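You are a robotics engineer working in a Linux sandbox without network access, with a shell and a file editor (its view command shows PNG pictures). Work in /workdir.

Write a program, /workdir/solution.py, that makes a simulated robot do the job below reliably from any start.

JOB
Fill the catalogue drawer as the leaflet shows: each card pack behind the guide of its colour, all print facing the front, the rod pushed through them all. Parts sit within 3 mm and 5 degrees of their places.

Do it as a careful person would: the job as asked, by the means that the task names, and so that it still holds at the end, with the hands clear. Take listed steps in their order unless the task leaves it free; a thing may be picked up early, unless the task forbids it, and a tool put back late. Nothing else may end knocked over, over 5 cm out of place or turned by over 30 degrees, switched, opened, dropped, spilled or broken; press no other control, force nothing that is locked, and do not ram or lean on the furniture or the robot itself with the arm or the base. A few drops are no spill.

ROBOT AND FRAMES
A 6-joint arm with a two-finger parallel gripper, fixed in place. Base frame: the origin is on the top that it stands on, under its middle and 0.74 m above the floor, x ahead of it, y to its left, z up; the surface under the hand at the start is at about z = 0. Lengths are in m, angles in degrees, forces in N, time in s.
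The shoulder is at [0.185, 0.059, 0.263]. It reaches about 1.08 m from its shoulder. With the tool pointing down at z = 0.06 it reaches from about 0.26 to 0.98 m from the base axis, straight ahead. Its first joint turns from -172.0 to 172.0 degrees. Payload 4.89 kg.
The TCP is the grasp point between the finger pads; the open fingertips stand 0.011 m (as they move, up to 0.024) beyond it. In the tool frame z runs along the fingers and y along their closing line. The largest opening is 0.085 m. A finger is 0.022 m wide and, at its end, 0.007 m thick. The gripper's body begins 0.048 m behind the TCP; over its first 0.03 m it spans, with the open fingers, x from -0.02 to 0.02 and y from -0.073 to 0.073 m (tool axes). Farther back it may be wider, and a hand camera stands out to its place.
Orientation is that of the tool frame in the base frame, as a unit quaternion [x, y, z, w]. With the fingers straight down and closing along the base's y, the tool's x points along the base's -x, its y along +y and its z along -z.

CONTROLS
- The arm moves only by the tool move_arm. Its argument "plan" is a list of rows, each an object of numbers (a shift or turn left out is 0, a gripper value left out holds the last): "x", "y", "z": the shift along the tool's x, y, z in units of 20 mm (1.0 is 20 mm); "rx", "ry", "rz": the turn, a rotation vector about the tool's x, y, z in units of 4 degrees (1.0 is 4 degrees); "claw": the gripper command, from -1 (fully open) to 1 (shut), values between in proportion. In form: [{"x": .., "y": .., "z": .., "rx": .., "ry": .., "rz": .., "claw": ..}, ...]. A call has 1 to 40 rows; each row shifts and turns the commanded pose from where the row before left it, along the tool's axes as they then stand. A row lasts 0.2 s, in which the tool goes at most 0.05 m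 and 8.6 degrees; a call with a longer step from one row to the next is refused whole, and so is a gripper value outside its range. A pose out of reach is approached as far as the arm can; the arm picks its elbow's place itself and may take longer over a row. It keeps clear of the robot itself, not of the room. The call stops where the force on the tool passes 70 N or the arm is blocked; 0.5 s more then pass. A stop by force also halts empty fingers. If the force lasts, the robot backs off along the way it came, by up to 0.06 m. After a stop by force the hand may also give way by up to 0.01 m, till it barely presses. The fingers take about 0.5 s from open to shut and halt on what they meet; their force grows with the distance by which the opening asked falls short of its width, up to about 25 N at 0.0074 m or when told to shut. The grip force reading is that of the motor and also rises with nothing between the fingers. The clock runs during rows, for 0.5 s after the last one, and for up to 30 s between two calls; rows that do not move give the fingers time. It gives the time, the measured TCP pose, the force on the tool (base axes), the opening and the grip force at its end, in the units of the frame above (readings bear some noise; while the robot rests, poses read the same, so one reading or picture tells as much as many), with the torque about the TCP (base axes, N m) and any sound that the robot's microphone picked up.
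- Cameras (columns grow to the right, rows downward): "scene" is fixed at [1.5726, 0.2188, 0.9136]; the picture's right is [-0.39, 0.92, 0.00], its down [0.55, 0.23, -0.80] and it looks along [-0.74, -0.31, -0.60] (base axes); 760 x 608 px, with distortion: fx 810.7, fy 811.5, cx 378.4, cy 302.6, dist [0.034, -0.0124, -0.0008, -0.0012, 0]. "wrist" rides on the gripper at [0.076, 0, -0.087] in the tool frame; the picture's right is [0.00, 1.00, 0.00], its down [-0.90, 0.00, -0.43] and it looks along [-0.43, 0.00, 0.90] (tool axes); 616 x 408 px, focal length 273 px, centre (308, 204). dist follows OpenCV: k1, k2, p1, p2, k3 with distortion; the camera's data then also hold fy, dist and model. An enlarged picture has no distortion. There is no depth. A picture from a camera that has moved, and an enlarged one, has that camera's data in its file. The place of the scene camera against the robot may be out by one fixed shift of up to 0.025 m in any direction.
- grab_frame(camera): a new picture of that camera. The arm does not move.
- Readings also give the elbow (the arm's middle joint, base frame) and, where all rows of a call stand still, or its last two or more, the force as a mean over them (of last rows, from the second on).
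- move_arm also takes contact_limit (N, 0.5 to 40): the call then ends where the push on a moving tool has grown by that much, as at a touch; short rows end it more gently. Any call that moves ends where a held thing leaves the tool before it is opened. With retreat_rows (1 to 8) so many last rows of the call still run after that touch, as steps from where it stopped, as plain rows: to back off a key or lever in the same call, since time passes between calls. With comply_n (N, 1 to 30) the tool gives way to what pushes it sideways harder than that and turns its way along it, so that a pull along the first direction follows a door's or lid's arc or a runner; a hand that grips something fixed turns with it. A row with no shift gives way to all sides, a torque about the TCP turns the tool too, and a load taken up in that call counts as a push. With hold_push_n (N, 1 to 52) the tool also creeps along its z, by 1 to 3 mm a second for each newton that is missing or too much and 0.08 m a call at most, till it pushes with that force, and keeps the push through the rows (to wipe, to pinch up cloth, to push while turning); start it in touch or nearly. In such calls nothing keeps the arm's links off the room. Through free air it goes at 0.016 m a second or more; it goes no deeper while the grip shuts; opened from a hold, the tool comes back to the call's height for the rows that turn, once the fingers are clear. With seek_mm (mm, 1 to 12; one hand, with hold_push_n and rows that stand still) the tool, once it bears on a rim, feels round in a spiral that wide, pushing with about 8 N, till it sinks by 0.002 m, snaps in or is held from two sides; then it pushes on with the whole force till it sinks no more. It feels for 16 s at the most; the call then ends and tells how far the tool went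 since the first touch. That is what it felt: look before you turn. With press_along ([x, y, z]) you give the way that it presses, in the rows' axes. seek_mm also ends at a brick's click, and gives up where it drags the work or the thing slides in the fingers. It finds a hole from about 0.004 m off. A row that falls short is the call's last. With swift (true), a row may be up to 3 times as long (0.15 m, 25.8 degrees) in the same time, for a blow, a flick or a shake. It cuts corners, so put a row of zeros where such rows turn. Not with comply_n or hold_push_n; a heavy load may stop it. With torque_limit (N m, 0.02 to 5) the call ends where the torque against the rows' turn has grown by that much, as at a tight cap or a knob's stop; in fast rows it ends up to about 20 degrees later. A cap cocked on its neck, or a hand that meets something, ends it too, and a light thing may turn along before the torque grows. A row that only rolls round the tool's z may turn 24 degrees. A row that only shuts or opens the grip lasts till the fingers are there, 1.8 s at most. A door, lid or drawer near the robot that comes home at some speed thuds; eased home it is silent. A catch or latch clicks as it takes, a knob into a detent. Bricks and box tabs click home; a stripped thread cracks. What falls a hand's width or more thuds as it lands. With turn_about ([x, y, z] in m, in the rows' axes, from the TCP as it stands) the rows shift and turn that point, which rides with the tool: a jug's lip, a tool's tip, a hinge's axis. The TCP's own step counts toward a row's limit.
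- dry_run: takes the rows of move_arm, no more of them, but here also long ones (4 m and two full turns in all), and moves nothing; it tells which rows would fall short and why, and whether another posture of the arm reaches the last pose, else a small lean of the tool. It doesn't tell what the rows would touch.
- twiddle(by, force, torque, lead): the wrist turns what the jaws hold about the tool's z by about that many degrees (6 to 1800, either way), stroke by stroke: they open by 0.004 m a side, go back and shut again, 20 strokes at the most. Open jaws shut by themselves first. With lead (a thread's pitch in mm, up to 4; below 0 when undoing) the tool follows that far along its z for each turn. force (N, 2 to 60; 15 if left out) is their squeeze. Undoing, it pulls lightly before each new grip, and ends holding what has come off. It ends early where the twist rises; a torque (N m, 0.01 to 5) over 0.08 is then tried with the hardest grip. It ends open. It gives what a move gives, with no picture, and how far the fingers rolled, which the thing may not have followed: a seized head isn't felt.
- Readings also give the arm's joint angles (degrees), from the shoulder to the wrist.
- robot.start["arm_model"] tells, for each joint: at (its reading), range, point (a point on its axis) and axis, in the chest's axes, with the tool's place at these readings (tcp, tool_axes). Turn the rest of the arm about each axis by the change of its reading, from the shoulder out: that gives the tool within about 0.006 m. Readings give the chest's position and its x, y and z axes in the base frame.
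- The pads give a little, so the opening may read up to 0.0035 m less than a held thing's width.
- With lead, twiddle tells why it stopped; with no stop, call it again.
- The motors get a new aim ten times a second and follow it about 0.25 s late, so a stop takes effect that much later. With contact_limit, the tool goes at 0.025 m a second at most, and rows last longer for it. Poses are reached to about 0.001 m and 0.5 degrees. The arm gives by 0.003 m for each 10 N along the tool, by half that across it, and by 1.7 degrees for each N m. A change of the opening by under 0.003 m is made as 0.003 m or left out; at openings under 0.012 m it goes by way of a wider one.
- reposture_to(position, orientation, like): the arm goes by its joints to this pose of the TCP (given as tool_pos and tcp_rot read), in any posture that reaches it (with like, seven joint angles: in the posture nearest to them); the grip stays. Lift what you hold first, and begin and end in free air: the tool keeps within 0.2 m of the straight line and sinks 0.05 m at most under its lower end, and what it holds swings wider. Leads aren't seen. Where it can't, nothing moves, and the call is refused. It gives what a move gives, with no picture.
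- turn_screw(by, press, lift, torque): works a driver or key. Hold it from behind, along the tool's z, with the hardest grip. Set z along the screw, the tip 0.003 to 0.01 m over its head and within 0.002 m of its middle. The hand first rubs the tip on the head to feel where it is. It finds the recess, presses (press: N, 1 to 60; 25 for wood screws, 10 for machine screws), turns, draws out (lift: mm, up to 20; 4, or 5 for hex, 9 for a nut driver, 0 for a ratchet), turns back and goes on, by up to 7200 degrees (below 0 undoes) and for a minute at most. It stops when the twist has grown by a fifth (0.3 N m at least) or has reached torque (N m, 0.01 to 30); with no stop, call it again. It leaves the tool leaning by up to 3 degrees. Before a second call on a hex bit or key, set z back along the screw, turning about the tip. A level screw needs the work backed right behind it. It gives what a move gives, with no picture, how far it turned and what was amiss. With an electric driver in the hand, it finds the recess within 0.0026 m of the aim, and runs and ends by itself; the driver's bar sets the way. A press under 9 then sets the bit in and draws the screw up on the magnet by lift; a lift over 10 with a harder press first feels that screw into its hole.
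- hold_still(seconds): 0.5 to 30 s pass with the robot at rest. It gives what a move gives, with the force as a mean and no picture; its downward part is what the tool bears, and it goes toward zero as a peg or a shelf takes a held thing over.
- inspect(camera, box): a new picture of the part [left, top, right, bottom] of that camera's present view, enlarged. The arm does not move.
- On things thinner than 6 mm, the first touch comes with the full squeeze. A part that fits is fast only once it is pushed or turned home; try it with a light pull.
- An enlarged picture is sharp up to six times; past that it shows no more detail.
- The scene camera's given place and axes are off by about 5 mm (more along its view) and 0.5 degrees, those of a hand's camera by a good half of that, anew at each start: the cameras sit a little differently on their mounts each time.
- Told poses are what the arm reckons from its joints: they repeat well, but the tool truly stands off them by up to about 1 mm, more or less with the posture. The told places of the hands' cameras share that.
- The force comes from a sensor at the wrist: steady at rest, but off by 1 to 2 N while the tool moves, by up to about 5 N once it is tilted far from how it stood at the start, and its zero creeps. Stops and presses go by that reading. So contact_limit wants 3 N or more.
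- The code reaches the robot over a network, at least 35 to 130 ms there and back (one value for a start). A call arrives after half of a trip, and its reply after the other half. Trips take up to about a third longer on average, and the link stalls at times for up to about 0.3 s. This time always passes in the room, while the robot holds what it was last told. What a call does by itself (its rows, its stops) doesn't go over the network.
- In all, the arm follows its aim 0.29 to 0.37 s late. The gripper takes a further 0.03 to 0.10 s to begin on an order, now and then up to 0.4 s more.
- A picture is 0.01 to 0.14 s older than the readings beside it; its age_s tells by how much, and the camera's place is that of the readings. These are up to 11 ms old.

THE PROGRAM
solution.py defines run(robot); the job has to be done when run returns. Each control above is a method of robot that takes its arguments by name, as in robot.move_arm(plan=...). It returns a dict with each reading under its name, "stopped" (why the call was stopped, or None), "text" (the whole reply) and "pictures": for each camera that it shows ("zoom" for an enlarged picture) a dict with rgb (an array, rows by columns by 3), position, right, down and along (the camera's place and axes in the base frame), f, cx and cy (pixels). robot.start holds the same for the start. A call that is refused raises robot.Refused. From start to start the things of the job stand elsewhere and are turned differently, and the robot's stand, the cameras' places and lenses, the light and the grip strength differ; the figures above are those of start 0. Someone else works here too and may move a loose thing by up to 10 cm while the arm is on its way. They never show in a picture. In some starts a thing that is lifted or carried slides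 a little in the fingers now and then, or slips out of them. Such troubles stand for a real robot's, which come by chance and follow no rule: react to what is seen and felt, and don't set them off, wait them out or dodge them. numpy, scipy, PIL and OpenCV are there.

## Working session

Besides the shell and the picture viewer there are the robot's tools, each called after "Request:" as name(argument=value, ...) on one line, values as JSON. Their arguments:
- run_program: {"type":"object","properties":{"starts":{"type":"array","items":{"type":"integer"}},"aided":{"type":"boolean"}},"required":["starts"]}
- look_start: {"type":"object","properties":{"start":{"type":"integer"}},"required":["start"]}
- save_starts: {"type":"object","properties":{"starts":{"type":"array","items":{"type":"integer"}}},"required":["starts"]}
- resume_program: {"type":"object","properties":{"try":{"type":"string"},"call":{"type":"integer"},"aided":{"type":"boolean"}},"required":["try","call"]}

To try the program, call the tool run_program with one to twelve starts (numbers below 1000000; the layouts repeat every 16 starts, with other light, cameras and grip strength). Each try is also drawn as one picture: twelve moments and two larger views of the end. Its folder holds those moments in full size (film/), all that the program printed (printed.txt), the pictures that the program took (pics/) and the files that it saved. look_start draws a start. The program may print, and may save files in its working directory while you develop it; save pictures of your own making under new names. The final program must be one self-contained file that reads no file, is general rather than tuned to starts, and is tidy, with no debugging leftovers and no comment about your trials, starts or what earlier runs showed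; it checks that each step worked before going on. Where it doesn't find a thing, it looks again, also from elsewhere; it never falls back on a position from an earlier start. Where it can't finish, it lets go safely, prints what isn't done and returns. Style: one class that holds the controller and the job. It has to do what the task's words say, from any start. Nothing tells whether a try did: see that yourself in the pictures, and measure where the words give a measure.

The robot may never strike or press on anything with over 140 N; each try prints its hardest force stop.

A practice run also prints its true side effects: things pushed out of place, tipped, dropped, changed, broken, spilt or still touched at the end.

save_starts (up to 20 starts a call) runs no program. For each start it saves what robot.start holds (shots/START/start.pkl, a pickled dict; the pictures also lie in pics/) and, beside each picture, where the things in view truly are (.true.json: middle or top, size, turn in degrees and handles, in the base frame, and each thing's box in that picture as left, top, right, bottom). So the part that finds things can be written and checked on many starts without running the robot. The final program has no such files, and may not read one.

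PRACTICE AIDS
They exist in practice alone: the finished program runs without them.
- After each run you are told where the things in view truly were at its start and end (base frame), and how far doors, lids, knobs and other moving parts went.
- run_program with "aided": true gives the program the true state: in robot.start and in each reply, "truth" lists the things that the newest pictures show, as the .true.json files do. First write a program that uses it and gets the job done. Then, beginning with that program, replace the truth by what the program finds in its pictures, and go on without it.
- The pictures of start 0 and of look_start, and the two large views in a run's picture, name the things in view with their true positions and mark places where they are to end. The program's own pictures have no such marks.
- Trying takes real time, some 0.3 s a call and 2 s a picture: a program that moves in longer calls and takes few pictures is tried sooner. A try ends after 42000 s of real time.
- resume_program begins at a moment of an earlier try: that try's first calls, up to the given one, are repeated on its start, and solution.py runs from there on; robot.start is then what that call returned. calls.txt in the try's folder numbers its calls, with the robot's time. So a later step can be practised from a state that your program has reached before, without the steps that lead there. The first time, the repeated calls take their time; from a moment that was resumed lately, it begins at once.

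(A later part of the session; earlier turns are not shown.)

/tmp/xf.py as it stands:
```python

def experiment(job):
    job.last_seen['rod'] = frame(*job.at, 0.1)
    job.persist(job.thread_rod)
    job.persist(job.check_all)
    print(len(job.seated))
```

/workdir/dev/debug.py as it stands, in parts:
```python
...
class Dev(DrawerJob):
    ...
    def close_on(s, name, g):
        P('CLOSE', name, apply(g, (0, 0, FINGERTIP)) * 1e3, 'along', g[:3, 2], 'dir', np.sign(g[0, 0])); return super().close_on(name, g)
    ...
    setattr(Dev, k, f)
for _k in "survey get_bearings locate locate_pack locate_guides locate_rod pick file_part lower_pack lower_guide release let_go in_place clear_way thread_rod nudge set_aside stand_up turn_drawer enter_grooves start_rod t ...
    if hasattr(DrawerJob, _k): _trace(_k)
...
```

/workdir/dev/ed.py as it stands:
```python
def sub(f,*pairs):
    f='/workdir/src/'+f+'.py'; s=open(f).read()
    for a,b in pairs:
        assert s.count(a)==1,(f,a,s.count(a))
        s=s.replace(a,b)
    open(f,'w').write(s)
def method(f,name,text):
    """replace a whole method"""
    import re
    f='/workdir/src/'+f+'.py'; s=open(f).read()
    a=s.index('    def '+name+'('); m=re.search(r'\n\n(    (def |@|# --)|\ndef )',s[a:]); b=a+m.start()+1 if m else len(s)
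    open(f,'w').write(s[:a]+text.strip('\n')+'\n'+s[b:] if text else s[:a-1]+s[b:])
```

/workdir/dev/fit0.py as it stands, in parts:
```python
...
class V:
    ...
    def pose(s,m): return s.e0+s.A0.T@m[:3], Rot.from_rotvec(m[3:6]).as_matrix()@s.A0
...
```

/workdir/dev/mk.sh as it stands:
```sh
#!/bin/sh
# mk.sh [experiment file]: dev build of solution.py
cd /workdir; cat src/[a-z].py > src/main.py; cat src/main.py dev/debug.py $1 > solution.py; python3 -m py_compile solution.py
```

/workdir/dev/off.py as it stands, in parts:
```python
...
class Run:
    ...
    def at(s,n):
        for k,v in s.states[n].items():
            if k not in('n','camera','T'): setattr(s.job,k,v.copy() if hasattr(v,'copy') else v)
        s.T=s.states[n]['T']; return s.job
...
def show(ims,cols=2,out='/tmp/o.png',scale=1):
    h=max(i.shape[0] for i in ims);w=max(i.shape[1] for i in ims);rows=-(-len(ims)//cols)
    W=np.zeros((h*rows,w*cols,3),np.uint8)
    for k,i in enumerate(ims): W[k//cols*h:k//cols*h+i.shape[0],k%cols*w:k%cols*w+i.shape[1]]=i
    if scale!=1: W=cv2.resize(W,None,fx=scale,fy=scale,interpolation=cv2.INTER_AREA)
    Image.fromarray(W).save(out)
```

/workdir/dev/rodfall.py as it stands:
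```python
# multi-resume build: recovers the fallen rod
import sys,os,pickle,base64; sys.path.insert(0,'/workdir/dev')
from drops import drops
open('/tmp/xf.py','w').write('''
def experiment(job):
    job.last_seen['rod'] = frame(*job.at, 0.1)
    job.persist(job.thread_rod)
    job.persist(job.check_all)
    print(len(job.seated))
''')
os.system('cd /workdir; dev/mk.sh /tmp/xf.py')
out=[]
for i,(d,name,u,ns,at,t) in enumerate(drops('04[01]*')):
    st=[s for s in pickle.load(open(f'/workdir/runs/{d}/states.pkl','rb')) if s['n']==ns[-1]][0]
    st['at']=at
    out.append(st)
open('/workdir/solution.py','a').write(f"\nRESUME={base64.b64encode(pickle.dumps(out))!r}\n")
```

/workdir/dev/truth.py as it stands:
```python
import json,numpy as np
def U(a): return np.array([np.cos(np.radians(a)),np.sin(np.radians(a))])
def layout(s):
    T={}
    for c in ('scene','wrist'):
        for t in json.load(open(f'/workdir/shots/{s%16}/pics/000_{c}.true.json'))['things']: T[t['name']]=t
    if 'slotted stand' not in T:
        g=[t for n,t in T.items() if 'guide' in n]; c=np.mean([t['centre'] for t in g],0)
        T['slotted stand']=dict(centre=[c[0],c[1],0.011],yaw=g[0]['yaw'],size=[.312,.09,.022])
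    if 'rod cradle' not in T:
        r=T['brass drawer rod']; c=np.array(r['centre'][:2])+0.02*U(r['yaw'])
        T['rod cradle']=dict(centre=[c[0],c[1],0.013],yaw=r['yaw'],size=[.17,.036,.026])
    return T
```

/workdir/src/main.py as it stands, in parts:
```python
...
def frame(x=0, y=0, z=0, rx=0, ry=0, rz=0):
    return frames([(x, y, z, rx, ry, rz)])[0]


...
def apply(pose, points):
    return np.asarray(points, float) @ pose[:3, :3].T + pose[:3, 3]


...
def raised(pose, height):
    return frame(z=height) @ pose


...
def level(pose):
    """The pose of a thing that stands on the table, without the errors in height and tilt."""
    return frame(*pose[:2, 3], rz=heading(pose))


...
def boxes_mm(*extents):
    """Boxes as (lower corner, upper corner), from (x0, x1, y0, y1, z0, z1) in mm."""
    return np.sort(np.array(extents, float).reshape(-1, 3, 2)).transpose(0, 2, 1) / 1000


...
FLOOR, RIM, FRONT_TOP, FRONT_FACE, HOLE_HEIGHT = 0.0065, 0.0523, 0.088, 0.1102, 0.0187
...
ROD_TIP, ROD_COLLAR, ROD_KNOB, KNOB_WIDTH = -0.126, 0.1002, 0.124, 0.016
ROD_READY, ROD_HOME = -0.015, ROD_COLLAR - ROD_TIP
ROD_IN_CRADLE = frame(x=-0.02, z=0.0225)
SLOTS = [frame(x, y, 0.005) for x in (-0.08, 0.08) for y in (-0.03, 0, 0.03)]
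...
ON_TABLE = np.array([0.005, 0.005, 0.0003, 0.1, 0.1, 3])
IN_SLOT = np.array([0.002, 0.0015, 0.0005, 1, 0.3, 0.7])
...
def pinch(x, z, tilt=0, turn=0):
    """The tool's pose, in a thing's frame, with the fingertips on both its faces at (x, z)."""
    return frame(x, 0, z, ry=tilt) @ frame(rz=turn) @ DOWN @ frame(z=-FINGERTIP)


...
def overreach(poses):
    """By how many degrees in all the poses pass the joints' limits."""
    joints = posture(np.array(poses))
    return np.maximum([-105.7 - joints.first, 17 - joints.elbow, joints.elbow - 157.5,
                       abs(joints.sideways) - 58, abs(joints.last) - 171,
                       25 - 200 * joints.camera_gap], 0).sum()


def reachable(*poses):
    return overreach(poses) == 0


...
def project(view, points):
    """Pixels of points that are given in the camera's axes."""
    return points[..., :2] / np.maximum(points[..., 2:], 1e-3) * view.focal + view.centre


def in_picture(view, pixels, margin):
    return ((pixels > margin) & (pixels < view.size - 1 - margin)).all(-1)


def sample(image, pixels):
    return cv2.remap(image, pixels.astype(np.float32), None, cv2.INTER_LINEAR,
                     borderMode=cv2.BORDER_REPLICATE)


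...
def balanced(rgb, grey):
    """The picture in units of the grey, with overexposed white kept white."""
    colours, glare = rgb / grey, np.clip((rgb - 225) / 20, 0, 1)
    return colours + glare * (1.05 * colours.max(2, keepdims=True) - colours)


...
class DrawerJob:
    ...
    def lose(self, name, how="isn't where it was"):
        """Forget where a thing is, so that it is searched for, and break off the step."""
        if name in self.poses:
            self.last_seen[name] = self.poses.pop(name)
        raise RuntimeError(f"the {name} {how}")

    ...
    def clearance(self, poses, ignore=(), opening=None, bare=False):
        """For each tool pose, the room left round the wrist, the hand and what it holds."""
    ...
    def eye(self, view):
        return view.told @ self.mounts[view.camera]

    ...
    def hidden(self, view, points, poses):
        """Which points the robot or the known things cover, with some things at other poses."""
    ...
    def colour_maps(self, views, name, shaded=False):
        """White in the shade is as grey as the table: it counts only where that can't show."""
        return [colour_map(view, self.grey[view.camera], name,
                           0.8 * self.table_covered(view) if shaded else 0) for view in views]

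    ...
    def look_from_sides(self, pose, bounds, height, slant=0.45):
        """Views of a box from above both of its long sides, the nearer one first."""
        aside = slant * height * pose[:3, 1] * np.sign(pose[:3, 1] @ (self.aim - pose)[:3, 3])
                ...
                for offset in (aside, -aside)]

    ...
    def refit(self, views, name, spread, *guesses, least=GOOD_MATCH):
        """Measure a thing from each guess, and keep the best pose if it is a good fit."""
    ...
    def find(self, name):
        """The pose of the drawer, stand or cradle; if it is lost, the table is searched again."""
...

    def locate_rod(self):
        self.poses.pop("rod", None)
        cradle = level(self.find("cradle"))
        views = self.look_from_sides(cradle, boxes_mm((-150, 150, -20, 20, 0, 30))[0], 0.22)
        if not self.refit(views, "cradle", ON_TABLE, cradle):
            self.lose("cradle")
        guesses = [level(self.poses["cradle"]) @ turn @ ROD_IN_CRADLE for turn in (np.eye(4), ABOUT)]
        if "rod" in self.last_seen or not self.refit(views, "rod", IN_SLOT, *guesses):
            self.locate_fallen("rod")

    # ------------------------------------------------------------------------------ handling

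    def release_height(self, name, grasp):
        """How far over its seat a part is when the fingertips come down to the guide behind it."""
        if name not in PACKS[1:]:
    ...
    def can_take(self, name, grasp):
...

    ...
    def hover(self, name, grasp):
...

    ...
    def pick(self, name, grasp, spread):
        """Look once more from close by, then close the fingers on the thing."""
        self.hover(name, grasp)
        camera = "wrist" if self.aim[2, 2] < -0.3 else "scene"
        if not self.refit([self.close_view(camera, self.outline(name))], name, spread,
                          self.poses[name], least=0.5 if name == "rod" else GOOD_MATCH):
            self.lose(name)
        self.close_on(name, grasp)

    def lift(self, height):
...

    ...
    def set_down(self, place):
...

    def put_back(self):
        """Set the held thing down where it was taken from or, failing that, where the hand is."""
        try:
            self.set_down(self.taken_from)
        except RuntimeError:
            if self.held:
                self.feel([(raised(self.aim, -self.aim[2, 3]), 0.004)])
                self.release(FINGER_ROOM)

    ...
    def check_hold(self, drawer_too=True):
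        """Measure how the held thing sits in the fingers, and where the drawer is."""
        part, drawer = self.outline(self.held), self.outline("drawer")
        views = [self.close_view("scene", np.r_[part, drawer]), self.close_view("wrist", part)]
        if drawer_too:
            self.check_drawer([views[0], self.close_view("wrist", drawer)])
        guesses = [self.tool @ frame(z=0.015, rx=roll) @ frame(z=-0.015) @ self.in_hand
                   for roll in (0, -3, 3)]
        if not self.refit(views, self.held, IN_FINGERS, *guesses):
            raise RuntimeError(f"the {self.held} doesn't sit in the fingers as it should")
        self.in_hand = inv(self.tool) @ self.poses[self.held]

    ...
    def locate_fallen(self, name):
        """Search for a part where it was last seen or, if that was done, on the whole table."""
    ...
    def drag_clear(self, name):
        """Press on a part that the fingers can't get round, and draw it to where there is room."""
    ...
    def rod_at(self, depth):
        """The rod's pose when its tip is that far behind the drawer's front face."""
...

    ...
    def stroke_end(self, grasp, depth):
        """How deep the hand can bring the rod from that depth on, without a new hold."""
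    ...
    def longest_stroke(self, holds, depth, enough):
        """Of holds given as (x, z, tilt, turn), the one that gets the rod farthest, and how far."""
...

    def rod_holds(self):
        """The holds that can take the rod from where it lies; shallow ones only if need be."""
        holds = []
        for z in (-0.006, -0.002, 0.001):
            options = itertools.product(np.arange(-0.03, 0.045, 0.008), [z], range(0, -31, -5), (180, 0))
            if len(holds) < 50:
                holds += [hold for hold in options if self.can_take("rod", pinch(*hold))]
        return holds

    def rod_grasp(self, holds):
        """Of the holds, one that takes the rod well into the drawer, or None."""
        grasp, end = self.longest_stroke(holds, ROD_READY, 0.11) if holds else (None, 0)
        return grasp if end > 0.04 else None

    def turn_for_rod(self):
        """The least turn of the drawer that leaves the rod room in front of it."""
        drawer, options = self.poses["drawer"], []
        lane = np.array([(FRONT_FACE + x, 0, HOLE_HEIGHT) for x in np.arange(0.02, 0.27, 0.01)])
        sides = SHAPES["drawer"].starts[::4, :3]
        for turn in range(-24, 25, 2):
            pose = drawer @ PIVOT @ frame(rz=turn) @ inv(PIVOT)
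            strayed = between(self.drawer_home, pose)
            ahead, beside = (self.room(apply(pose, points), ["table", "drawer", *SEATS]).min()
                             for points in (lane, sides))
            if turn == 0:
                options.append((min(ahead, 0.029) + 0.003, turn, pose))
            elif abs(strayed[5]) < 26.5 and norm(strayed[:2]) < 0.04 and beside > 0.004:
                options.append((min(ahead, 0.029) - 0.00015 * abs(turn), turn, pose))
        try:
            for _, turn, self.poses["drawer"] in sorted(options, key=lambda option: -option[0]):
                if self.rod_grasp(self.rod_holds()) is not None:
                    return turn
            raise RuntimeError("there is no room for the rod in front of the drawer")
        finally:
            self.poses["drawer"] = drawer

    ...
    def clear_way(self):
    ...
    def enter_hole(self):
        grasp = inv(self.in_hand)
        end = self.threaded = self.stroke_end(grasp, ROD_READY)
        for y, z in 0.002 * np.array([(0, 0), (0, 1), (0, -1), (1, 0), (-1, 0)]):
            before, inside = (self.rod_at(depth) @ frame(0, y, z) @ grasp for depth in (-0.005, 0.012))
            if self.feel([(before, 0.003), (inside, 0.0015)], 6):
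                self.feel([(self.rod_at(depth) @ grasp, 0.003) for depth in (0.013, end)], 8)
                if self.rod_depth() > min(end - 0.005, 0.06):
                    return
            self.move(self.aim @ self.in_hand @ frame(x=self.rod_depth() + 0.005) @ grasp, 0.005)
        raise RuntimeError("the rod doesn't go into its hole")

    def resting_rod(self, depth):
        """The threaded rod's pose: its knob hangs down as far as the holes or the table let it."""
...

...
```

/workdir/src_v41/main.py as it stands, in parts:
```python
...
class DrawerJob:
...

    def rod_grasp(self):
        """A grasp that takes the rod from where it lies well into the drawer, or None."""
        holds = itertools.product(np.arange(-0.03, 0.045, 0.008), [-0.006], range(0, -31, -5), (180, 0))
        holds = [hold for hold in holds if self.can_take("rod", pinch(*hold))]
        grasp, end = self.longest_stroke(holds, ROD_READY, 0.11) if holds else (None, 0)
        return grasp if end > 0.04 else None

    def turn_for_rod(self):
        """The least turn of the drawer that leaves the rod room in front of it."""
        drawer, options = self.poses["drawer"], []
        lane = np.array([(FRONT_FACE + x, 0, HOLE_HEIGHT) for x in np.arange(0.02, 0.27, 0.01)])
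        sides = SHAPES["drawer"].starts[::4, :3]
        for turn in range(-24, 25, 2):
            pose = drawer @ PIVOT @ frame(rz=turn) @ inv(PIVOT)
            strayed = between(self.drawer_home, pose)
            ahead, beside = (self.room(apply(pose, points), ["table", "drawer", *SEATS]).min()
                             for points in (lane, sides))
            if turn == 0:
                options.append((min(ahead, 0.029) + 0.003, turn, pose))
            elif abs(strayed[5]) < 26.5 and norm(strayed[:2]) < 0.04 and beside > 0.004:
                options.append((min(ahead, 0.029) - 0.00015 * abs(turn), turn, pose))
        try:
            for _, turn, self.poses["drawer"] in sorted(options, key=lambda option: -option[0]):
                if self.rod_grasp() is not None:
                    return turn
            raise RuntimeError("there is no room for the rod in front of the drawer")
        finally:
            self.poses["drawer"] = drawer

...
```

```bash
cd /workdir && grep -vE "^measure" runs/044_start82/log.txt | awk '/^> clear_way/,0' | head -75 | cut -c1-190; echo; grep -E "^HOLD|^TRUE rod|WORST" runs/044_start82/log.txt
```

```text
> clear_way [] (after call 19)
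> locate_drawer [] (after call 19)
  #20 t=702 move 17  p=[ 511.9 -230.9  218.4] w=84.8 F=[0.5, 0.4, -0.6] M=[-0.05, 0.05, -0.01]   
  #22 t=706 move 17  p=[ 481.3 -325.7  218.5] w=84.8 F=[0.6, 0.8, -0.1] M=[-0.11, 0.06, -0.01]   
> pick ['rod'] (after call 23)
  #24 t=711 move 1  p=[ 481.4 -325.6  218.6] w=13.9 F=[0.8, 0.4, 0.1] M=[-0.05, 0.1, -0.01]   
  #25 t=714 move 11  p=[ 326.8 -107.    69.2] w=13.9 F=[0.3, 2.2, 0.3] M=[-0.26, 0.02, 0.1]   
CLOSE rod [42.  0.  1.] along [ 0.34 -0.   -0.94] dir 1.0
  #27 t=717 move 8 {'contact_limit': 4} p=[ 325.6 -108.    29.3] w=13.9 F=[0.1, 1.1, 1.0] M=[-0.1, -0.05, 0.04]   
  #28 t=718 move 1  p=[ 325.6 -108.    29.3] w=9.9 F=[-0.3, 0.8, 0.9] M=[-0.07, -0.09, 0.05]   
  #29 t=720 move 10 {'contact_limit': 3} p=[ 324.7 -108.3   26.6] w=9.9 F=[-0.5, 1.6, -0.1] M=[-0.19, -0.08, 0.08] stopped in row 8: the force on the tool changed by as much as was asked; th
  #30 t=721 move 1  p=[ 324.7 -108.3   26.6] w=5.0 F=[-0.3, 1.9, 0.4] M=[-0.17, -0.07, 0.08]   
  #31 t=723 move 5  p=[ 324.3 -108.    51.3] w=5.0 F=[0.3, 1.3, -0.8] M=[-0.15, 0.01, 0.06]   
  #32 t=724 move 3  p=[ 324.8 -108.2   77.3] w=5.0 F=[1.0, 1.8, -1.0] M=[-0.22, 0.13, 0.05]   
> show_rod [] (after call 32)
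  #33 t=729 move 14  p=[ 445.3 -236.7  162.1] w=5.0 F=[1.1, -1.0, -0.4] M=[0.1, 0.13, 0.02]   
HOLD rod tool in part [ 33.91   1.17 -20.29   2.91  21.06  -0.26] vs seat [ -8.68   0.7  125.28  -1.99   2.43 -51.99]
  #37 t=733 move 10  p=[ 179.1 -231.7  148.7] w=5.0 F=[0.6, 0.4, 0.1] M=[-0.03, 0.02, 0.01]   
  #38 t=740 move 34 {'contact_limit': 4} p=[ 185.1 -188.3   37.9] w=5.0 F=[0.0, 0.2, -0.1] M=[-0.02, -0.05, 0.0]   
> enter_hole [] (after call 39)
  #40 t=743 move 17 {'contact_limit': 6} p=[ 199.9 -192.3   37.4] w=5.0 F=[-0.4, 0.8, 0.2] M=[-0.08, -0.01, 0.03] stopped in row 11: the force on the tool changed by as much as was asked; th
    feel False vs seat [226.38  -0.03  -0.08   0.08  -0.18   0.03]
  #41 t=744 move 2  p=[ 195.5 -190.6   37.9] w=5.0 F=[0.7, -0.2, -0.7] M=[0.03, 0.08, -0.01]   
  #42 t=746 move 14 {'contact_limit': 6} p=[ 199.9 -192.6   39.6] w=5.0 F=[-0.2, 0.3, 0.2] M=[-0.01, -0.04, 0.0] stopped in row 7: the force on the tool changed by as much as was asked; the 
    feel False vs seat [226.29   0.26   2.12   0.08  -0.18   0.03]
  #43 t=748 move 2  p=[ 195.5 -191.    40.2] w=5.0 F=[0.4, 0.0, 0.5] M=[-0.01, -0.03, -0.01]   
  #44 t=750 move 15 {'contact_limit': 6} p=[ 200.3 -192.1   35.6] w=5.0 F=[-0.3, 0.2, -0.1] M=[-0.01, 0.02, -0.02] stopped in row 9: the force on the tool changed by as much as was asked; th
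    feel False vs seat [226.05  -0.33  -1.88   0.08  -0.18   0.03]
  #45 t=751 move 3  p=[ 194.9 -190.7   36.4] w=5.0 F=[0.1, -0.1, -0.1] M=[0.03, -0.04, -0.02]   
  #46 t=754 move 14 {'contact_limit': 6} p=[ 199.7 -193.5   38.1] w=5.0 F=[-0.4, 0.4, 0.0] M=[-0.05, -0.04, 0.0] stopped in row 8: the force on the tool changed by as much as was asked; the 
    feel False vs seat [226.28   1.33   0.56   0.14  -0.28  -0.19]
  #47 t=755 move 2  p=[ 195.  -193.2   38.7] w=5.0 F=[0.3, 0.2, 0.0] M=[-0.03, 0.0, 0.0]   
  #48 t=757 move 15 {'contact_limit': 6} p=[ 200.8 -190.1   37.9] w=5.0 F=[-0.3, -0.2, -0.4] M=[0.05, 0.01, -0.03] stopped in row 9: the force on the tool changed by as much as was asked; th
    feel False vs seat [226.05  -2.31   0.53  -0.13   0.02  -0.23]
  #49 t=758 move 3  p=[ 195.8 -189.2   38.5] w=5.0 F=[1.1, 0.1, 0.3] M=[-0.02, 0.08, 0.0]   
! enter_hole: RuntimeError("the rod doesn't go into its hole")
  #50 t=766 move 34  p=[ 179.5 -231.3  149.3] w=5.0 F=[0.5, 0.3, 0.1] M=[-0.01, 0.02, -0.01]   
! start_rod: RuntimeError("the rod doesn't go into its hole")
! thread_rod: RuntimeError("the rod doesn't go into its hole")
  #51 t=768 move 6  p=[ 179.4 -231.   230.6] w=5.0 F=[0.1, 0.1, -0.6] M=[0.01, -0.03, -0.02]   
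> thread_rod [] (after call 51)
> start_rod [] (after call 51)
> show_rod [] (after call 51)
  #52 t=770 move 10  p=[ 447.6 -235.6  160.1] w=5.0 F=[1.4, -1.0, 0.1] M=[0.07, 0.16, 0.02]   
HOLD rod tool in part [ 33.2    0.16 -20.22   0.07  23.19  -0.31] vs seat [-10.24  -1.35 123.91   3.67   0.65 -50.45]
  #56 t=774 move 10  p=[ 180.6 -232.6  148.6] w=5.0 F=[1.5, 0.2, 1.0] M=[-0.01, 0.08, 0.0]   
  #57 t=782 move 32 {'contact_limit': 4} p=[ 187.4 -189.2   38.7] w=5.0 F=[0.0, -1.4, 0.5] M=[0.16, -0.08, -0.09]   
> enter_hole [] (after call 58)
  #59 t=784 move 17 {'contact_limit': 6} p=[ 201.  -192.3   39. ] w=5.0 F=[0.6, 0.0, 0.0] M=[-0.02, 0.03, -0.01] stopped in row 10: the force on the tool changed by as much as was asked; the
    feel False vs seat [225.95  -1.34   1.78   0.15   0.15   0.09]
  #60 t=786 move 3  p=[ 195.2 -191.2   39.7] w=5.0 F=[0.6, 0.5, 0.8] M=[-0.09, -0.01, 0.02]   
  #61 t=788 move 14 {'contact_limit': 6} p=[ 201.  -192.7   40.8] w=5.0 F=[1.0, 0.0, -0.3] M=[0.01, 0.17, 0.02] stopped in row 8: the force on the tool changed by as much as was asked; the c
    feel False vs seat [225.88  -1.02   3.51   0.14   0.03   0.2 ]
  #62 t=789 move 3  p=[ 195.9 -191.4   41.2] w=5.0 F=[1.2, -1.3, 0.5] M=[0.15, 0.08, -0.07]   
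  #63 t=792 move 15 {'contact_limit': 6} p=[ 201.1 -192.3   37.6] w=5.0 F=[0.3, 0.1, -0.6] M=[0.0, 0.09, 0.0] stopped in row 8: the force on the tool changed by as much as was asked; the com
    feel False vs seat [225.86  -1.37   0.38   0.15   0.15   0.09]
  #64 t=793 move 3  p=[ 195.9 -191.4   37.3] w=5.0 F=[1.0, -0.1, 0.3] M=[0.01, 0.07, -0.01]   
  #65 t=795 move 14 {'contact_limit': 6} p=[ 200.6 -194.6   38.9] w=5.0 F=[0.1, 0.2, 0.1] M=[-0.02, 0.03, 0.01] stopped in row 7: the force on the tool changed by as much as was asked; the c
    feel False vs seat [225.7    0.98   1.68   0.15   0.15   0.09]
  #66 t=796 move 3  p=[ 195.5 -193.4   39.9] w=5.0 F=[0.8, 1.0, 0.8] M=[-0.15, 0.01, 0.04]   
  #67 t=799 move 15 {'contact_limit': 6} p=[ 201.6 -191.2   39.2] w=5.0 F=[0.0, 0.2, 0.1] M=[-0.01, 0.02, 0.01] stopped in row 9: the force on the tool changed by as much as was asked; the c
    feel False vs seat [225.68  -2.56   1.98   0.15   0.15   0.09]
  #68 t=800 move 3  p=[ 196.7 -190.    38.7] w=5.0 F=[1.1, -0.5, -0.2] M=[0.05, 0.11, -0.03]   
! enter_hole: RuntimeError("the rod doesn't go into its hole")
  #69 t=807 move 32  p=[ 179.6 -232.7  149.8] w=5.0 F=[1.2, 0.9, -0.7] M=[-0.1, 0.14, 0.03]   
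! start_rod: RuntimeError("the rod doesn't go into its hole")
! thread_rod: RuntimeError("the rod doesn't go into its hole")
  #70 t=809 move 6  p=[ 178.7 -233.1  230.8] w=5.0 F=[0.1, 0.5, -0.6] M=[-0.05, -0.01, 0.01]   
> thread_rod [] (after call 70)
> start_rod [] (after call 70)
> show_rod [] (after call 70)
  #71 t=812 move 10  p=[ 446.  -237.6  160.8] w=5.0 F=[0.9, -1.5, 0.2] M=[0.09, 0.11, 0.0]   
HOLD rod tool in part [ 32.51   1.85 -20.32   2.86  24.53  -0.2 ] vs seat [ -7.89   0.53 123.79  -2.07   2.26 -51.52]
  #75 t=816 move 10  p=[ 181.  -231.2  149.7] w=5.0 F=[0.6, 1.2, 0.1] M=[-0.12, 0.0, 0.06]   
  #76 t=823 move 34 {'contact_limit': 4} p=[ 188.  -188.8   40.3] w=5.0 F=[0.0, -0.7, 1.0] M=[0.08, -0.11, -0.05]   

HOLD rod tool in part [ 33.91   1.17 -20.29   2.91  21.06  -0.26] vs seat [ -8.68   0.7  125.28  -1.99   2.43 -51.99]
HOLD rod tool in part [ 33.2    0.16 -20.22   0.07  23.19  -0.31] vs seat [-10.24  -1.35 123.91   3.67   0.65 -50.45]
HOLD rod tool in part [ 32.51   1.85 -20.32   2.86  24.53  -0.2 ] vs seat [ -7.89   0.53 123.79  -2.07   2.26 -51.52]
HOLD rod tool in part [ 32.07   1.68 -20.31   2.83  26.1   -0.11] vs seat [ -9.47  -0.71 123.79   0.32   1.33 -50.79]
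HOLD rod tool in part [ 31.16   0.17 -19.56   0.1   28.41  -0.29] vs seat [-10.78  -0.91 124.64   3.55   0.81 -50.27]
TRUE rod [-0.24 -1.33 -0.2   0.17]
WORST orange pack [-1.34  1.36  0.    0.17] yaw 0.17
```

```bash
cd /workdir && grep -A7 -E "^> drag" runs/043_start85/log.txt | cut -c1-150 | grep -E "hold_push|contact"
```

```text
  #22 t=716 move 35 {'contact_limit': 4} p=[ 340.9 -216.    32.8] w=0.0 F=[-1.9, -0.6, 1.0] M=[0.09, -0.24, 0.03] stopped in row 33: the force on the 
  #23 t=719 move 14 {'hold_push_n': 5} p=[ 357.1 -197.4   32.7] w=0.0 F=[-3.1, -1.0, 4.9] M=[0.12, -0.12, 0.0]   
  #71 t=843 move 34 {'contact_limit': 4} p=[ 331.7 -198.9   33.6] w=0.0 F=[-1.2, -0.6, 0.4] M=[0.04, -0.18, 0.03] stopped in row 29: the force on the 
  #72 t=847 move 14 {'hold_push_n': 5} p=[ 355.  -192.8   33. ] w=0.0 F=[-2.6, -0.2, 6.2] M=[0.12, -0.15, 0.02]   
  #120 t=968 move 34 {'contact_limit': 4} p=[ 357.  -194.1   33.1] w=0.0 F=[-1.4, -1.2, 0.8] M=[0.12, -0.18, 0.05] stopped in row 30: the force on the
  #121 t=971 move 14 {'hold_push_n': 5} p=[ 334.1 -199.9   33. ] w=0.0 F=[1.4, -0.8, 6.2] M=[0.17, -0.1, 0.03]   
  #169 t=1086 move 34 {'contact_limit': 4} p=[ 325.8 -200.7   33.5] w=0.0 F=[-1.1, -1.8, 0.8] M=[0.2, -0.17, 0.03] stopped in row 31: the force on the
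  #170 t=1089 move 14 {'hold_push_n': 5} p=[ 350.1 -201.1   33.1] w=0.0 F=[-3.6, -0.7, 6.4] M=[0.14, -0.13, 0.03]   
  #218 t=1205 move 34 {'contact_limit': 4} p=[ 482.4 -195.7   30.5] w=0.0 F=[-1.8, -0.7, 0.9] M=[0.09, -0.23, 0.02] stopped in row 29: the force on th
  #219 t=1209 move 14 {'hold_push_n': 5} p=[ 505.5 -188.4   30.1] w=0.0 F=[-3.8, -1.9, 5.2] M=[0.08, -0.2, 0.03]   
```

```bash
cd /workdir && cat > /tmp/e.py <<'EOF'
import sys; sys.path.insert(0,'/workdir/dev')
from ed import *
method('e','rod_holds','')
method('e','rod_grasp','''
    def rod_grasp(self):
        """A grasp that takes the rod from where it lies well into the drawer, or None."""
        holds = itertools.product(np.arange(-0.03, 0.045, 0.008), [-0.006], range(0, -31, -5), (180, 0))
        holds = [hold for hold in holds if self.can_take("rod", pinch(*hold))]
        grasp, end = self.longest_stroke(holds, ROD_READY, 0.11) if holds else (None, 0)
        return grasp if end > 0.04 else None
''')
method('e','take_rod','''
    def return_rod(self):
        """Lay a fallen rod back into its cradle, where the fingers can reach well round it."""
        place = max(level(self.poses["cradle"]) @ ROD_IN_CRADLE,
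                    key=lambda pose: pose[:3, 0] @ self.poses["rod"][:3, 0])
        for x, z, turn in itertools.product((0.05, 0.065, 0.03, 0.01, -0.02, 0.118, -0.08),
                                            (-0.006, -0.0025, -0.001), (0, 180)):
            grasp = pinch(x, z, 0, turn)
            if self.can_take("rod", grasp) and reachable(place @ grasp):
                self.carry("rod", grasp, place)
                return self.locate_rod()
        self.drag_clear("rod")

    def take_rod(self):
        if not self.locate_rod() and self.rod_grasp() is None:
            self.return_rod()
        self.clear_way()
        self.pick("rod", self.rod_grasp(), IN_SLOT)
        heights = np.arange(0.012, 0.05, 0.002)
        self.lift(heights[self.clearance(np.array([raised(self.aim, z) for z in heights])).argmax()])
''')
sub('e',("if self.rod_grasp(self.rod_holds()) is not None:","if self.rod_grasp() is not None:"),
("for y, z in 0.002 * np.array([(0, 0), (0, 1), (0, -1), (1, 0), (-1, 0)]):",
 "for y, z in 0.003 * np.array([(0, 0), (0, -1), (0, 1), (0, -2), (0, 2), (1, 0), (-1, 0)]):"))
sub('a',("ROD_IN_CRADLE = frame(x=-0.02, z=0.0225)","ROD_IN_CRADLE = np.array([frame(x=-0.02, z=0.0225), frame(x=0.02, z=0.0225, rz=180)])"))
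method('b','locate_rod','''
    def locate_rod(self):
        """Measure the rod, wherever it is; tell whether it lay in its cradle."""
        self.poses.pop("rod", None)
        cradle = level(self.find("cradle"))
        views = self.look_from_sides(cradle, boxes_mm((-150, 150, -20, 20, 0, 30))[0], 0.22)
        if not self.refit(views, "cradle", ON_TABLE, cradle):
            self.lose("cradle")
        in_cradle = self.refit(views, "rod", IN_SLOT, *level(self.poses["cradle"]) @ ROD_IN_CRADLE,
                               least=0.68)
        if not in_cradle:
            self.locate_fallen("rod")
        return in_cradle
''')
sub('c',
('''    def put_back(self):''','''    def carry(self, name, grasp, place):
        self.hover(name, grasp)
        self.close_on(name, grasp)
        self.lift(0.06)
        self.set_down(place)

    def put_back(self):'''),
('''                   for roll in (0, -3, 3)]''','''                   for roll in ([0] if self.held == "rod" else [0, -3, 3])]'''))
sub('d',
('''        self.hover(name, grasp)
        self.close_on(name, grasp)
        self.lift(0.06)
        self.set_down(place)
''','''        self.carry(name, grasp, place)
'''))
EOF
python3 /tmp/e.py; sed -i 's/ take_part"/ take_part return_rod"/' dev/debug.py; python3 dev/rodfall.py
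```

```text
(no output)
```

Request:
resume_program(try="041_start85", call=373, aided=true)

```text
start 85: the program ran to its end; ended at 1559 s after 549 calls; force stops 0; side effects: none; picture: runs/045_start85/film.png
truly, at the start (base frame, m): catalogue drawer middle [0.486, -0.33, 0.044], turned 175.0 degrees; green card pack middle [0.752, -0.359, 0.038], turned -179.0 degrees; green guide board middle [0.102, -0.348, 0.053], turned 178.0 degrees; pink card pack middle [0.828, -0.147, 0.038], turned -17.0 degrees; pink guide board middle [0.263, -0.324, 0.053], turned 178.0 degrees; yellow card pack middle [0.736, -0.412, 0.038], turned 174.0 degrees; yellow guide board middle [0.261, -0.384, 0.053], turned 178.0 degrees; blue card pack middle [0.888, -0.5, 0.038], turned -178.0 degrees; blue guide board middle [0.103, -0.318, 0.053], turned 178.0 degrees; white card pack middle [0.717, -0.241, 0.038], turned 36.0 degrees; white guide board middle [0.101, -0.378, 0.053], turned 178.0 degrees; orange card pack middle [0.897, -0.324, 0.038], turned 13.0 degrees; orange guide board middle [0.262, -0.354, 0.053], turned 178.0 degrees; brass drawer rod middle [0.369, -0.134, 0.022], turned 158.0 degrees; rod cradle middle [0.35, -0.126, 0.013], turned 158.0 degrees
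truly, at the end (base frame, m): catalogue drawer middle [0.483, -0.315, 0.044], turned 168.0 degrees; green card pack middle [0.412, -0.301, 0.044], turned -102.0 degrees; green guide board middle [0.396, -0.298, 0.054], turned -101.0 degrees; pink card pack middle [0.444, -0.307, 0.044], turned -101.0 degrees; pink guide board middle [0.428, -0.304, 0.054], turned -102.0 degrees; yellow card pack middle [0.477, -0.314, 0.044], turned -102.0 degrees; yellow guide board middle [0.46, -0.311, 0.054], turned -102.0 degrees; blue card pack middle [0.511, -0.321, 0.044], turned -102.0 degrees; blue guide board middle [0.493, -0.317, 0.054], turned -102.0 degrees; white card pack middle [0.542, -0.328, 0.044], turned -102.0 degrees; white guide board middle [0.525, -0.324, 0.054], turned -102.0 degrees; orange card pack middle [0.575, -0.333, 0.044], turned -101.0 degrees; orange guide board middle [0.558, -0.331, 0.054], turned -102.0 degrees; brass drawer rod middle [0.47, -0.312, 0.017], turned 168.0 degrees; slotted stand middle [0.182, -0.351, 0.011], turned 178.0 degrees; rod cradle middle [0.35, -0.127, 0.013], turned 157.0 degrees
Trying again: there is no room for the rod in front of the drawer.
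Trying again: the rod doesn't go all the way in.
Trying again: the rod doesn't go all the way in.
Trying again: the rod doesn't go all the way in.
e RuntimeError("the rod doesn't go all the way in")
RuntimeError: the rod doesn't go all the way in
```

Request:
resume_program(try="041_start82", call=368, aided=true)

```text
start 82: the program ran to its end; ended at 1176 s after 226 calls; force stops 0; side effects: none; picture: runs/046_start82/film.png
truly, at the start (base frame, m): catalogue drawer middle [0.462, -0.297, 0.044], turned 176.0 degrees; green card pack middle [0.677, -0.296, 0.038], turned 165.0 degrees; green guide board middle [0.081, -0.295, 0.053], turned 178.0 degrees; pink card pack middle [0.85, -0.113, 0.038], turned 58.0 degrees; pink guide board middle [0.242, -0.272, 0.053], turned 178.0 degrees; yellow card pack middle [0.667, -0.383, 0.038], turned 178.0 degrees; yellow guide board middle [0.239, -0.332, 0.053], turned 178.0 degrees; blue card pack middle [0.927, -0.363, 0.038], turned 170.0 degrees; blue guide board middle [0.082, -0.265, 0.053], turned 178.0 degrees; white card pack middle [0.681, -0.103, 0.038], turned 162.0 degrees; white guide board middle [0.079, -0.325, 0.053], turned 178.0 degrees; orange card pack middle [0.755, -0.204, 0.038], turned -176.0 degrees; orange guide board middle [0.24, -0.302, 0.053], turned 178.0 degrees; brass drawer rod middle [0.329, -0.045, 0.022], turned -156.0 degrees; leaflet middle [0.621, -0.535, 0.133], turned -175.0 degrees
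truly, at the end (base frame, m): catalogue drawer middle [0.459, -0.269, 0.044], turned 164.0 degrees; green card pack middle [0.39, -0.251, 0.044], turned -106.0 degrees; green guide board middle [0.374, -0.246, 0.054], turned -106.0 degrees; pink card pack middle [0.421, -0.26, 0.044], turned -106.0 degrees; pink guide board middle [0.405, -0.255, 0.054], turned -106.0 degrees; yellow card pack middle [0.454, -0.268, 0.044], turned -106.0 degrees; yellow guide board middle [0.436, -0.264, 0.054], turned -106.0 degrees; blue card pack middle [0.484, -0.277, 0.044], turned -106.0 degrees; blue guide board middle [0.469, -0.272, 0.054], turned -106.0 degrees; white card pack middle [0.517, -0.286, 0.044], turned -106.0 degrees; white guide board middle [0.5, -0.282, 0.054], turned -106.0 degrees; orange card pack middle [0.549, -0.295, 0.044], turned -106.0 degrees; orange guide board middle [0.533, -0.291, 0.054], turned -106.0 degrees; brass drawer rod middle [0.258, -0.143, 0.005], turned -157.0 degrees; leaflet middle [0.621, -0.535, 0.133], turned -175.0 degrees; rod cradle middle [0.31, -0.053, 0.013], turned -156.0 degrees
Trying again: there is no room for the rod in front of the drawer.
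Trying again: there is no room for the rod in front of the drawer.
Trying again: there is no room for the rod in front of the drawer.
Trying again: there is no room for the rod in front of the drawer.
allen
    raise RuntimeError(f"the {name} isn't to be seen")
RuntimeError: the rod isn't to be seen
```

```bash
cd /workdir && grep -E "^[>!]|^CLOSE|^HOLD|    feel|stopped" runs/045_start85/log.txt | grep -vE "^> (release|fit_f|pick|locate_dr)|^! (take_|start_)" | head -52 | cut -c1-150; echo; grep -E "^[>!]|^CLOSE|^HOLD|    feel|stopped" runs/046_start82/log.txt | grep -vE "^> (release|fit_f|pick|locate_dr)|^! (take_|start_)" | head -12 | cut -c1-150; tail -42 runs/046_start82/log.txt | grep -E "^measure|^search" | cut -c1-150 | head; grep -E "^measure rod|^search" runs/046_start82/log.txt | tail -45 | cut -c1-60 | uniq -c | head -20
```

```text
> thread_rod [] (after call 0)
> start_rod [] (after call 0)
> take_rod [] (after call 0)
> locate_rod [] (after call 0)
> locate_fallen ['rod'] (after call 4)
> return_rod [] (after call 19)
> drag_clear ['rod'] (after call 19)
  #22 t=718 move 35 {'contact_limit': 4} p=[ 353.6 -214.3   32.5] w=0.0 F=[-1.1, -0.8, 0.9] M=[0.06, -0.17, 0.03] stopped in row 30: the force on the 
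> locate_fallen ['rod'] (after call 25)
> clear_way [] (after call 40)
! clear_way: RuntimeError('there is no room for the rod in front of the drawer')
! thread_rod: RuntimeError('there is no room for the rod in front of the drawer')
> thread_rod [] (after call 45)
> start_rod [] (after call 45)
> take_rod [] (after call 45)
> locate_rod [] (after call 45)
> locate_fallen ['rod'] (after call 49)
> survey [] (after call 50)
> return_rod [] (after call 68)
CLOSE rod [30.   0.  -2.5] along [ 0.  0. -1.] dir -1.0
  #73 t=827 move 9 {'contact_limit': 3} p=[ 351.2 -200.    24.3] w=10.3 F=[-0.8, -0.8, 0.0] M=[0.09, -0.12, 0.02] stopped in row 7: the force on the t
  #78 t=838 move 21 {'contact_limit': 4} p=[ 340.8 -122.1   40.6] w=4.4 F=[-1.1, -1.3, -1.2] M=[0.16, -0.16, 0.01] stopped in row 20: the force on the
    feel False vs seat [ 138.1  -154.17    5.31    0.13   -0.03  -10.81]
> locate_rod [] (after call 81)
> clear_way [] (after call 85)
CLOSE rod [18.  0. -6.] along [ 0.  0. -1.] dir -1.0
> show_rod [] (after call 96)
HOLD rod tool in part [-18.68  -0.04 -16.99  -0.01   0.2    0.13] vs seat [ -9.2   -0.27 123.4    0.06  -0.16 129.91]
> enter_hole [] (after call 103)
    feel True vs seat [214.8    0.58   1.73   0.2    0.03   0.13]
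    feel True vs seat [108.21   0.69   1.95   0.09  -0.09  -0.09]
> gauge_rod [] (after call 108)
> advance_rod [] (after call 113)
CLOSE rod [124.   0.  -4.] along [ 0.  0. -1.] dir -1.0
  #118 t=943 move 40 {'contact_limit': 5} p=[ 332.8 -284.2   37.1] w=15.6 F=[-0.5, -0.1, -0.9] M=[0.08, -0.09, 0.05] stopped in row 36: the force on t
    feel False vs seat [18.84  0.77  0.33 -0.01  0.1  -0.14]
> gauge_rod [] (after call 121)
> advance_rod [] (after call 126)
CLOSE rod [124.   0.  -4.] along [ 0.  0. -1.] dir -1.0
    feel True vs seat [ 4.61  0.71 -0.65  0.16 -0.25 -0.1 ]
> gauge_rod [] (after call 134)
> advance_rod [] (after call 139)
CLOSE rod [124.   0.  -4.] along [ 0.  0. -1.] dir -1.0
    feel True vs seat [ 4.53 -0.21  0.35  0.23 -0.21  0.09]
> gauge_rod [] (after call 147)
> advance_rod [] (after call 152)
CLOSE rod [124.   0.  -4.] along [ 0.  0. -1.] dir -1.0
    feel True vs seat [ 4.94 -0.44  0.13 -0.2  -0.05  0.08]
> gauge_rod [] (after call 160)
> advance_rod [] (after call 165)
CLOSE rod [124.   0.  -4.] along [ 0.  0. -1.] dir -1.0
    feel True vs seat [ 4.66 -0.13  0.06 -0.01  0.09  0.08]

> thread_rod [] (after call 0)
> start_rod [] (after call 0)
> take_rod [] (after call 0)
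> locate_rod [] (after call 0)
> locate_fallen ['rod'] (after call 4)
> return_rod [] (after call 19)
> drag_clear ['rod'] (after call 19)
  #22 t=712 move 34 {'contact_limit': 4} p=[389.2 -81.   30.7] w=0.0 F=[1.3, -0.6, 0.4] M=[0.07, 0.13, 0.01] stopped in row 28: the force on the tool 
> locate_fallen ['rod'] (after call 25)
> clear_way [] (after call 40)
! clear_way: RuntimeError('there is no room for the rod in front of the drawer')
! thread_rod: RuntimeError('there is no room for the rod in front of the drawer')
      1 measure rod pics [212, 214, 216, 217] match 0.20 moved [-34.
      1 measure rod pics [212, 214, 216, 217] match 0.38 moved [-26.
      1 measure rod pics [212, 214, 216, 217] match 0.19 moved [  0.
      1 measure rod pics [212, 214, 216, 217] match 0.13 moved [-23.
      1 search_fallen rod n 5 ERR [29.9 19.4 -1.3] yaw 159.1 tilt 16
      1 measure rod pics [219, 221, 223, 224] match 0.43 moved [-4.4
      1 measure rod pics [219, 221, 223, 224] match 0.35 moved [ 2.5
      1 measure rod pics [219, 221, 223, 224] match 0.05 moved [-1.3
      1 measure rod pics [219, 221, 223, 224] match 0.06 moved [ 0.0
      1 measure rod pics [219, 221, 223, 224] match 0.05 moved [-1.6
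      1 measure rod pics [219, 221, 223, 224] match 0.04 moved [ -1.
      1 measure rod pics [219, 221, 223, 224] match 0.32 moved [-5.9
      1 measure rod pics [219, 221, 223, 224] match 0.33 moved [-7.7
      1 measure rod pics [219, 221, 223, 224] match 0.29 moved [-0.9
      1 measure rod pics [219, 221, 223, 224] match 0.28 moved [-0.0
      1 measure rod pics [219, 221, 223, 224] match 0.25 moved [-1.0
      1 measure rod pics [219, 221, 223, 224] match 0.27 moved [ 7.4
      1 measure rod pics [219, 221, 223, 224] match 0.35 moved [ 5.7
      1 measure rod pics [219, 221, 223, 224] match 0.32 moved [ 4.3
      1 measure rod pics [219, 221, 223, 224] match 0.27 moved [-4.6
```

```bash
cd /workdir && cat > dev/r5.py <<'EOF'
import sys; sys.path.insert(0,'/workdir/dev')
from off import *
r=Run('045*'); j=r.at(152); j.poses['rod']=j.resting_rod(j.threaded); j.opening=.02; print(j.threaded)
for tilt in range(30,-31,-10):
  for turn in (180,0):
    g=pinch(ROD_KNOB,-.004,tilt,turn); p=j.rod_at(ROD_HOME)@g
    gaps={n:round(1e3*j.clearance(p[None],[k for k in [*j.poses,'table'] if k!=n],.021,True)[0],1) for n in ('drawer','stand','table','green guide')}
    print(tilt,turn,j.can_take('rod',g),round(j.stroke_end(g,j.threaded),4),overreach([p]),gaps,apply(inv(j.poses['drawer']),p[:3,3])[0]-FRONT_FACE)
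r=Run('046*'); j=r.at(224); ns=sorted(r.states); print(ns[-30:])
show([cv2.resize(v.raw,(616,408)) for v in r.views(*ns[-16:-4])],4,scale=.6)
EOF
python3 dev/r5.py; grep -E "^search|^> loc|^> surv" runs/046_start82/log.txt | tail -12
```

```text
0.22170074249290644
30 180 False 0.2247 0.0 {'drawer': np.float64(12.5), 'stand': np.float64(2.7), 'table': np.float64(10.6), 'green guide': np.float64(16.5)} 0.03570000000000002
30 0 False 0.2247 0.0 {'drawer': np.float64(12.5), 'stand': np.float64(2.7), 'table': np.float64(10.6), 'green guide': np.float64(16.5)} 0.03570000000000002
20 180 False 0.2247 0.0 {'drawer': np.float64(10.1), 'stand': np.float64(3.0), 'table': np.float64(11.9), 'green guide': np.float64(34.8)} 0.03194007941115097
20 0 False 0.2247 0.0 {'drawer': np.float64(10.1), 'stand': np.float64(3.0), 'table': np.float64(11.9), 'green guide': np.float64(24.9)} 0.03194007941115097
10 180 False 0.2247 0.0 {'drawer': np.float64(7.6), 'stand': np.float64(3.6), 'table': np.float64(13.3), 'green guide': np.float64(27.2)} 0.02793282662847292
10 0 False 0.2217 0.0 {'drawer': np.float64(1.8), 'stand': np.float64(3.6), 'table': np.float64(13.3), 'green guide': np.float64(10.1)} 0.02793282662847292
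0 180 True 0.2217 0.0 {'drawer': np.float64(0.8), 'stand': np.float64(4.2), 'table': np.float64(14.5), 'green guide': np.float64(16.5)} 0.023800000000000057
0 0 False 0.2217 0.0 {'drawer': np.float64(-3.5), 'stand': np.float64(4.2), 'table': np.float64(14.5), 'green guide': np.float64(-1.4)} 0.023800000000000057
-10 180 False 0.2217 0.0 {'drawer': np.float64(-11.2), 'stand': np.float64(5.2), 'table': np.float64(13.3), 'green guide': np.float64(1.7)} 0.019667173371527083
-10 0 False 0.2217 0.0 {'drawer': np.float64(-11.2), 'stand': np.float64(5.2), 'table': np.float64(13.3), 'green guide': np.float64(-5.1)} 0.019667173371527083
-20 180 False 0.2217 0.0 {'drawer': np.float64(-22.7), 'stand': np.float64(6.4), 'table': np.float64(11.9), 'green guide': np.float64(-9.9)} 0.01565992058884909
-20 0 False 0.2217 0.0 {'drawer': np.float64(-22.7), 'stand': np.float64(6.4), 'table': np.float64(11.9), 'green guide': np.float64(-9.9)} 0.01565992058884909
-30 180 False 0.2217 0.0 {'drawer': np.float64(-21.1), 'stand': np.float64(7.8), 'table': np.float64(10.6), 'green guide': np.float64(-20.9)} 0.011900000000000036
-30 0 False 0.2217 0.0 {'drawer': np.float64(-21.1), 'stand': np.float64(7.8), 'table': np.float64(10.6), 'green guide': np.float64(-20.9)} 0.011900000000000036
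[167, 169, 171, 173, 174, 177, 179, 181, 182, 184, 186, 188, 189, 191, 193, 196, 198, 203, 205, 207, 209, 210, 212, 214, 216, 217, 219, 221, 223, 224]
search_fallen rod n 5 ERR [ 208.1 -360.7   38.3] yaw -114.2 tilt 169 cpu 0.6
search_fallen rod n 5 ERR [21.2 18.2  0.5] yaw 159.8 tilt 169 cpu 0.6
> locate_fallen ['rod'] (after call 174)
search_fallen rod n 5 ERR [-14.4  -6.9   1. ] yaw 0.1 tilt 169 cpu 0.3
search_fallen rod n 5 ERR [-3.5 -0.9  3.6] yaw 0.6 tilt 169 cpu 0.4
> locate_drawer [] (after call 189)
> locate_rod [] (after call 194)
> locate_fallen ['rod'] (after call 198)
> survey [] (after call 199)
search_fallen rod n 5 ERR [ 173.4 -172.6   84. ] yaw -130.9 tilt 169 cpu 0.5
search_fallen rod n 5 ERR [ 192.9 -148.    77.8] yaw 65.9 tilt 169 cpu 0.6
search_fallen rod n 5 ERR [29.9 19.4 -1.3] yaw 159.1 tilt 169 cpu 0.6
```

```bash
cd /workdir && cat > dev/r6.py <<'EOF'
import sys; sys.path.insert(0,'/workdir/dev')
from off import *
r=Run('046*'); j=r.at(210); V=r.views(203,205,207,209,210); M=j.colour_maps(V,'rod')
show([cv2.resize(x,(616,408)) for v,m in zip(V,M) for x in (v.raw,np.repeat((np.nan_to_num(m,nan=.3)*255).astype(np.uint8)[...,None],3,2))],4,scale=.7)
pts=apply(frame(0.258,-0.143,0.005,rz=-157),[(x,0,0) for x in np.linspace(-.11,.09,60)])
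for v in V:
    hsv=cv2.cvtColor(balanced(v.rgb,j.grey[v.camera]),cv2.COLOR_RGB2HSV)
    px=project(v,apply(inv(j.eye(v)),pts)); ok=in_picture(v,px,1)&~j.hidden(v,pts,{})
    if ok.any(): print(ok.sum(),np.percentile(sample(hsv,px[ok][None])[0],[10,50,90],axis=0).T.ravel())
EOF
python3 dev/r6.py
```

```text
60 [44.02 46.29 52.53  0.27  0.35  0.42  1.13  1.27  1.44]
35 [42.17 43.41 44.31  0.32  0.38  0.4   1.12  1.24  1.36]
30 [42.82 44.1  45.44  0.31  0.36  0.38  1.06  1.15  1.21]
60 [44.48 46.1  50.42  0.31  0.35  0.39  1.26  1.42  1.55]
60 [37.47 39.99 42.44  0.33  0.36  0.38  0.93  1.12  1.19]
```

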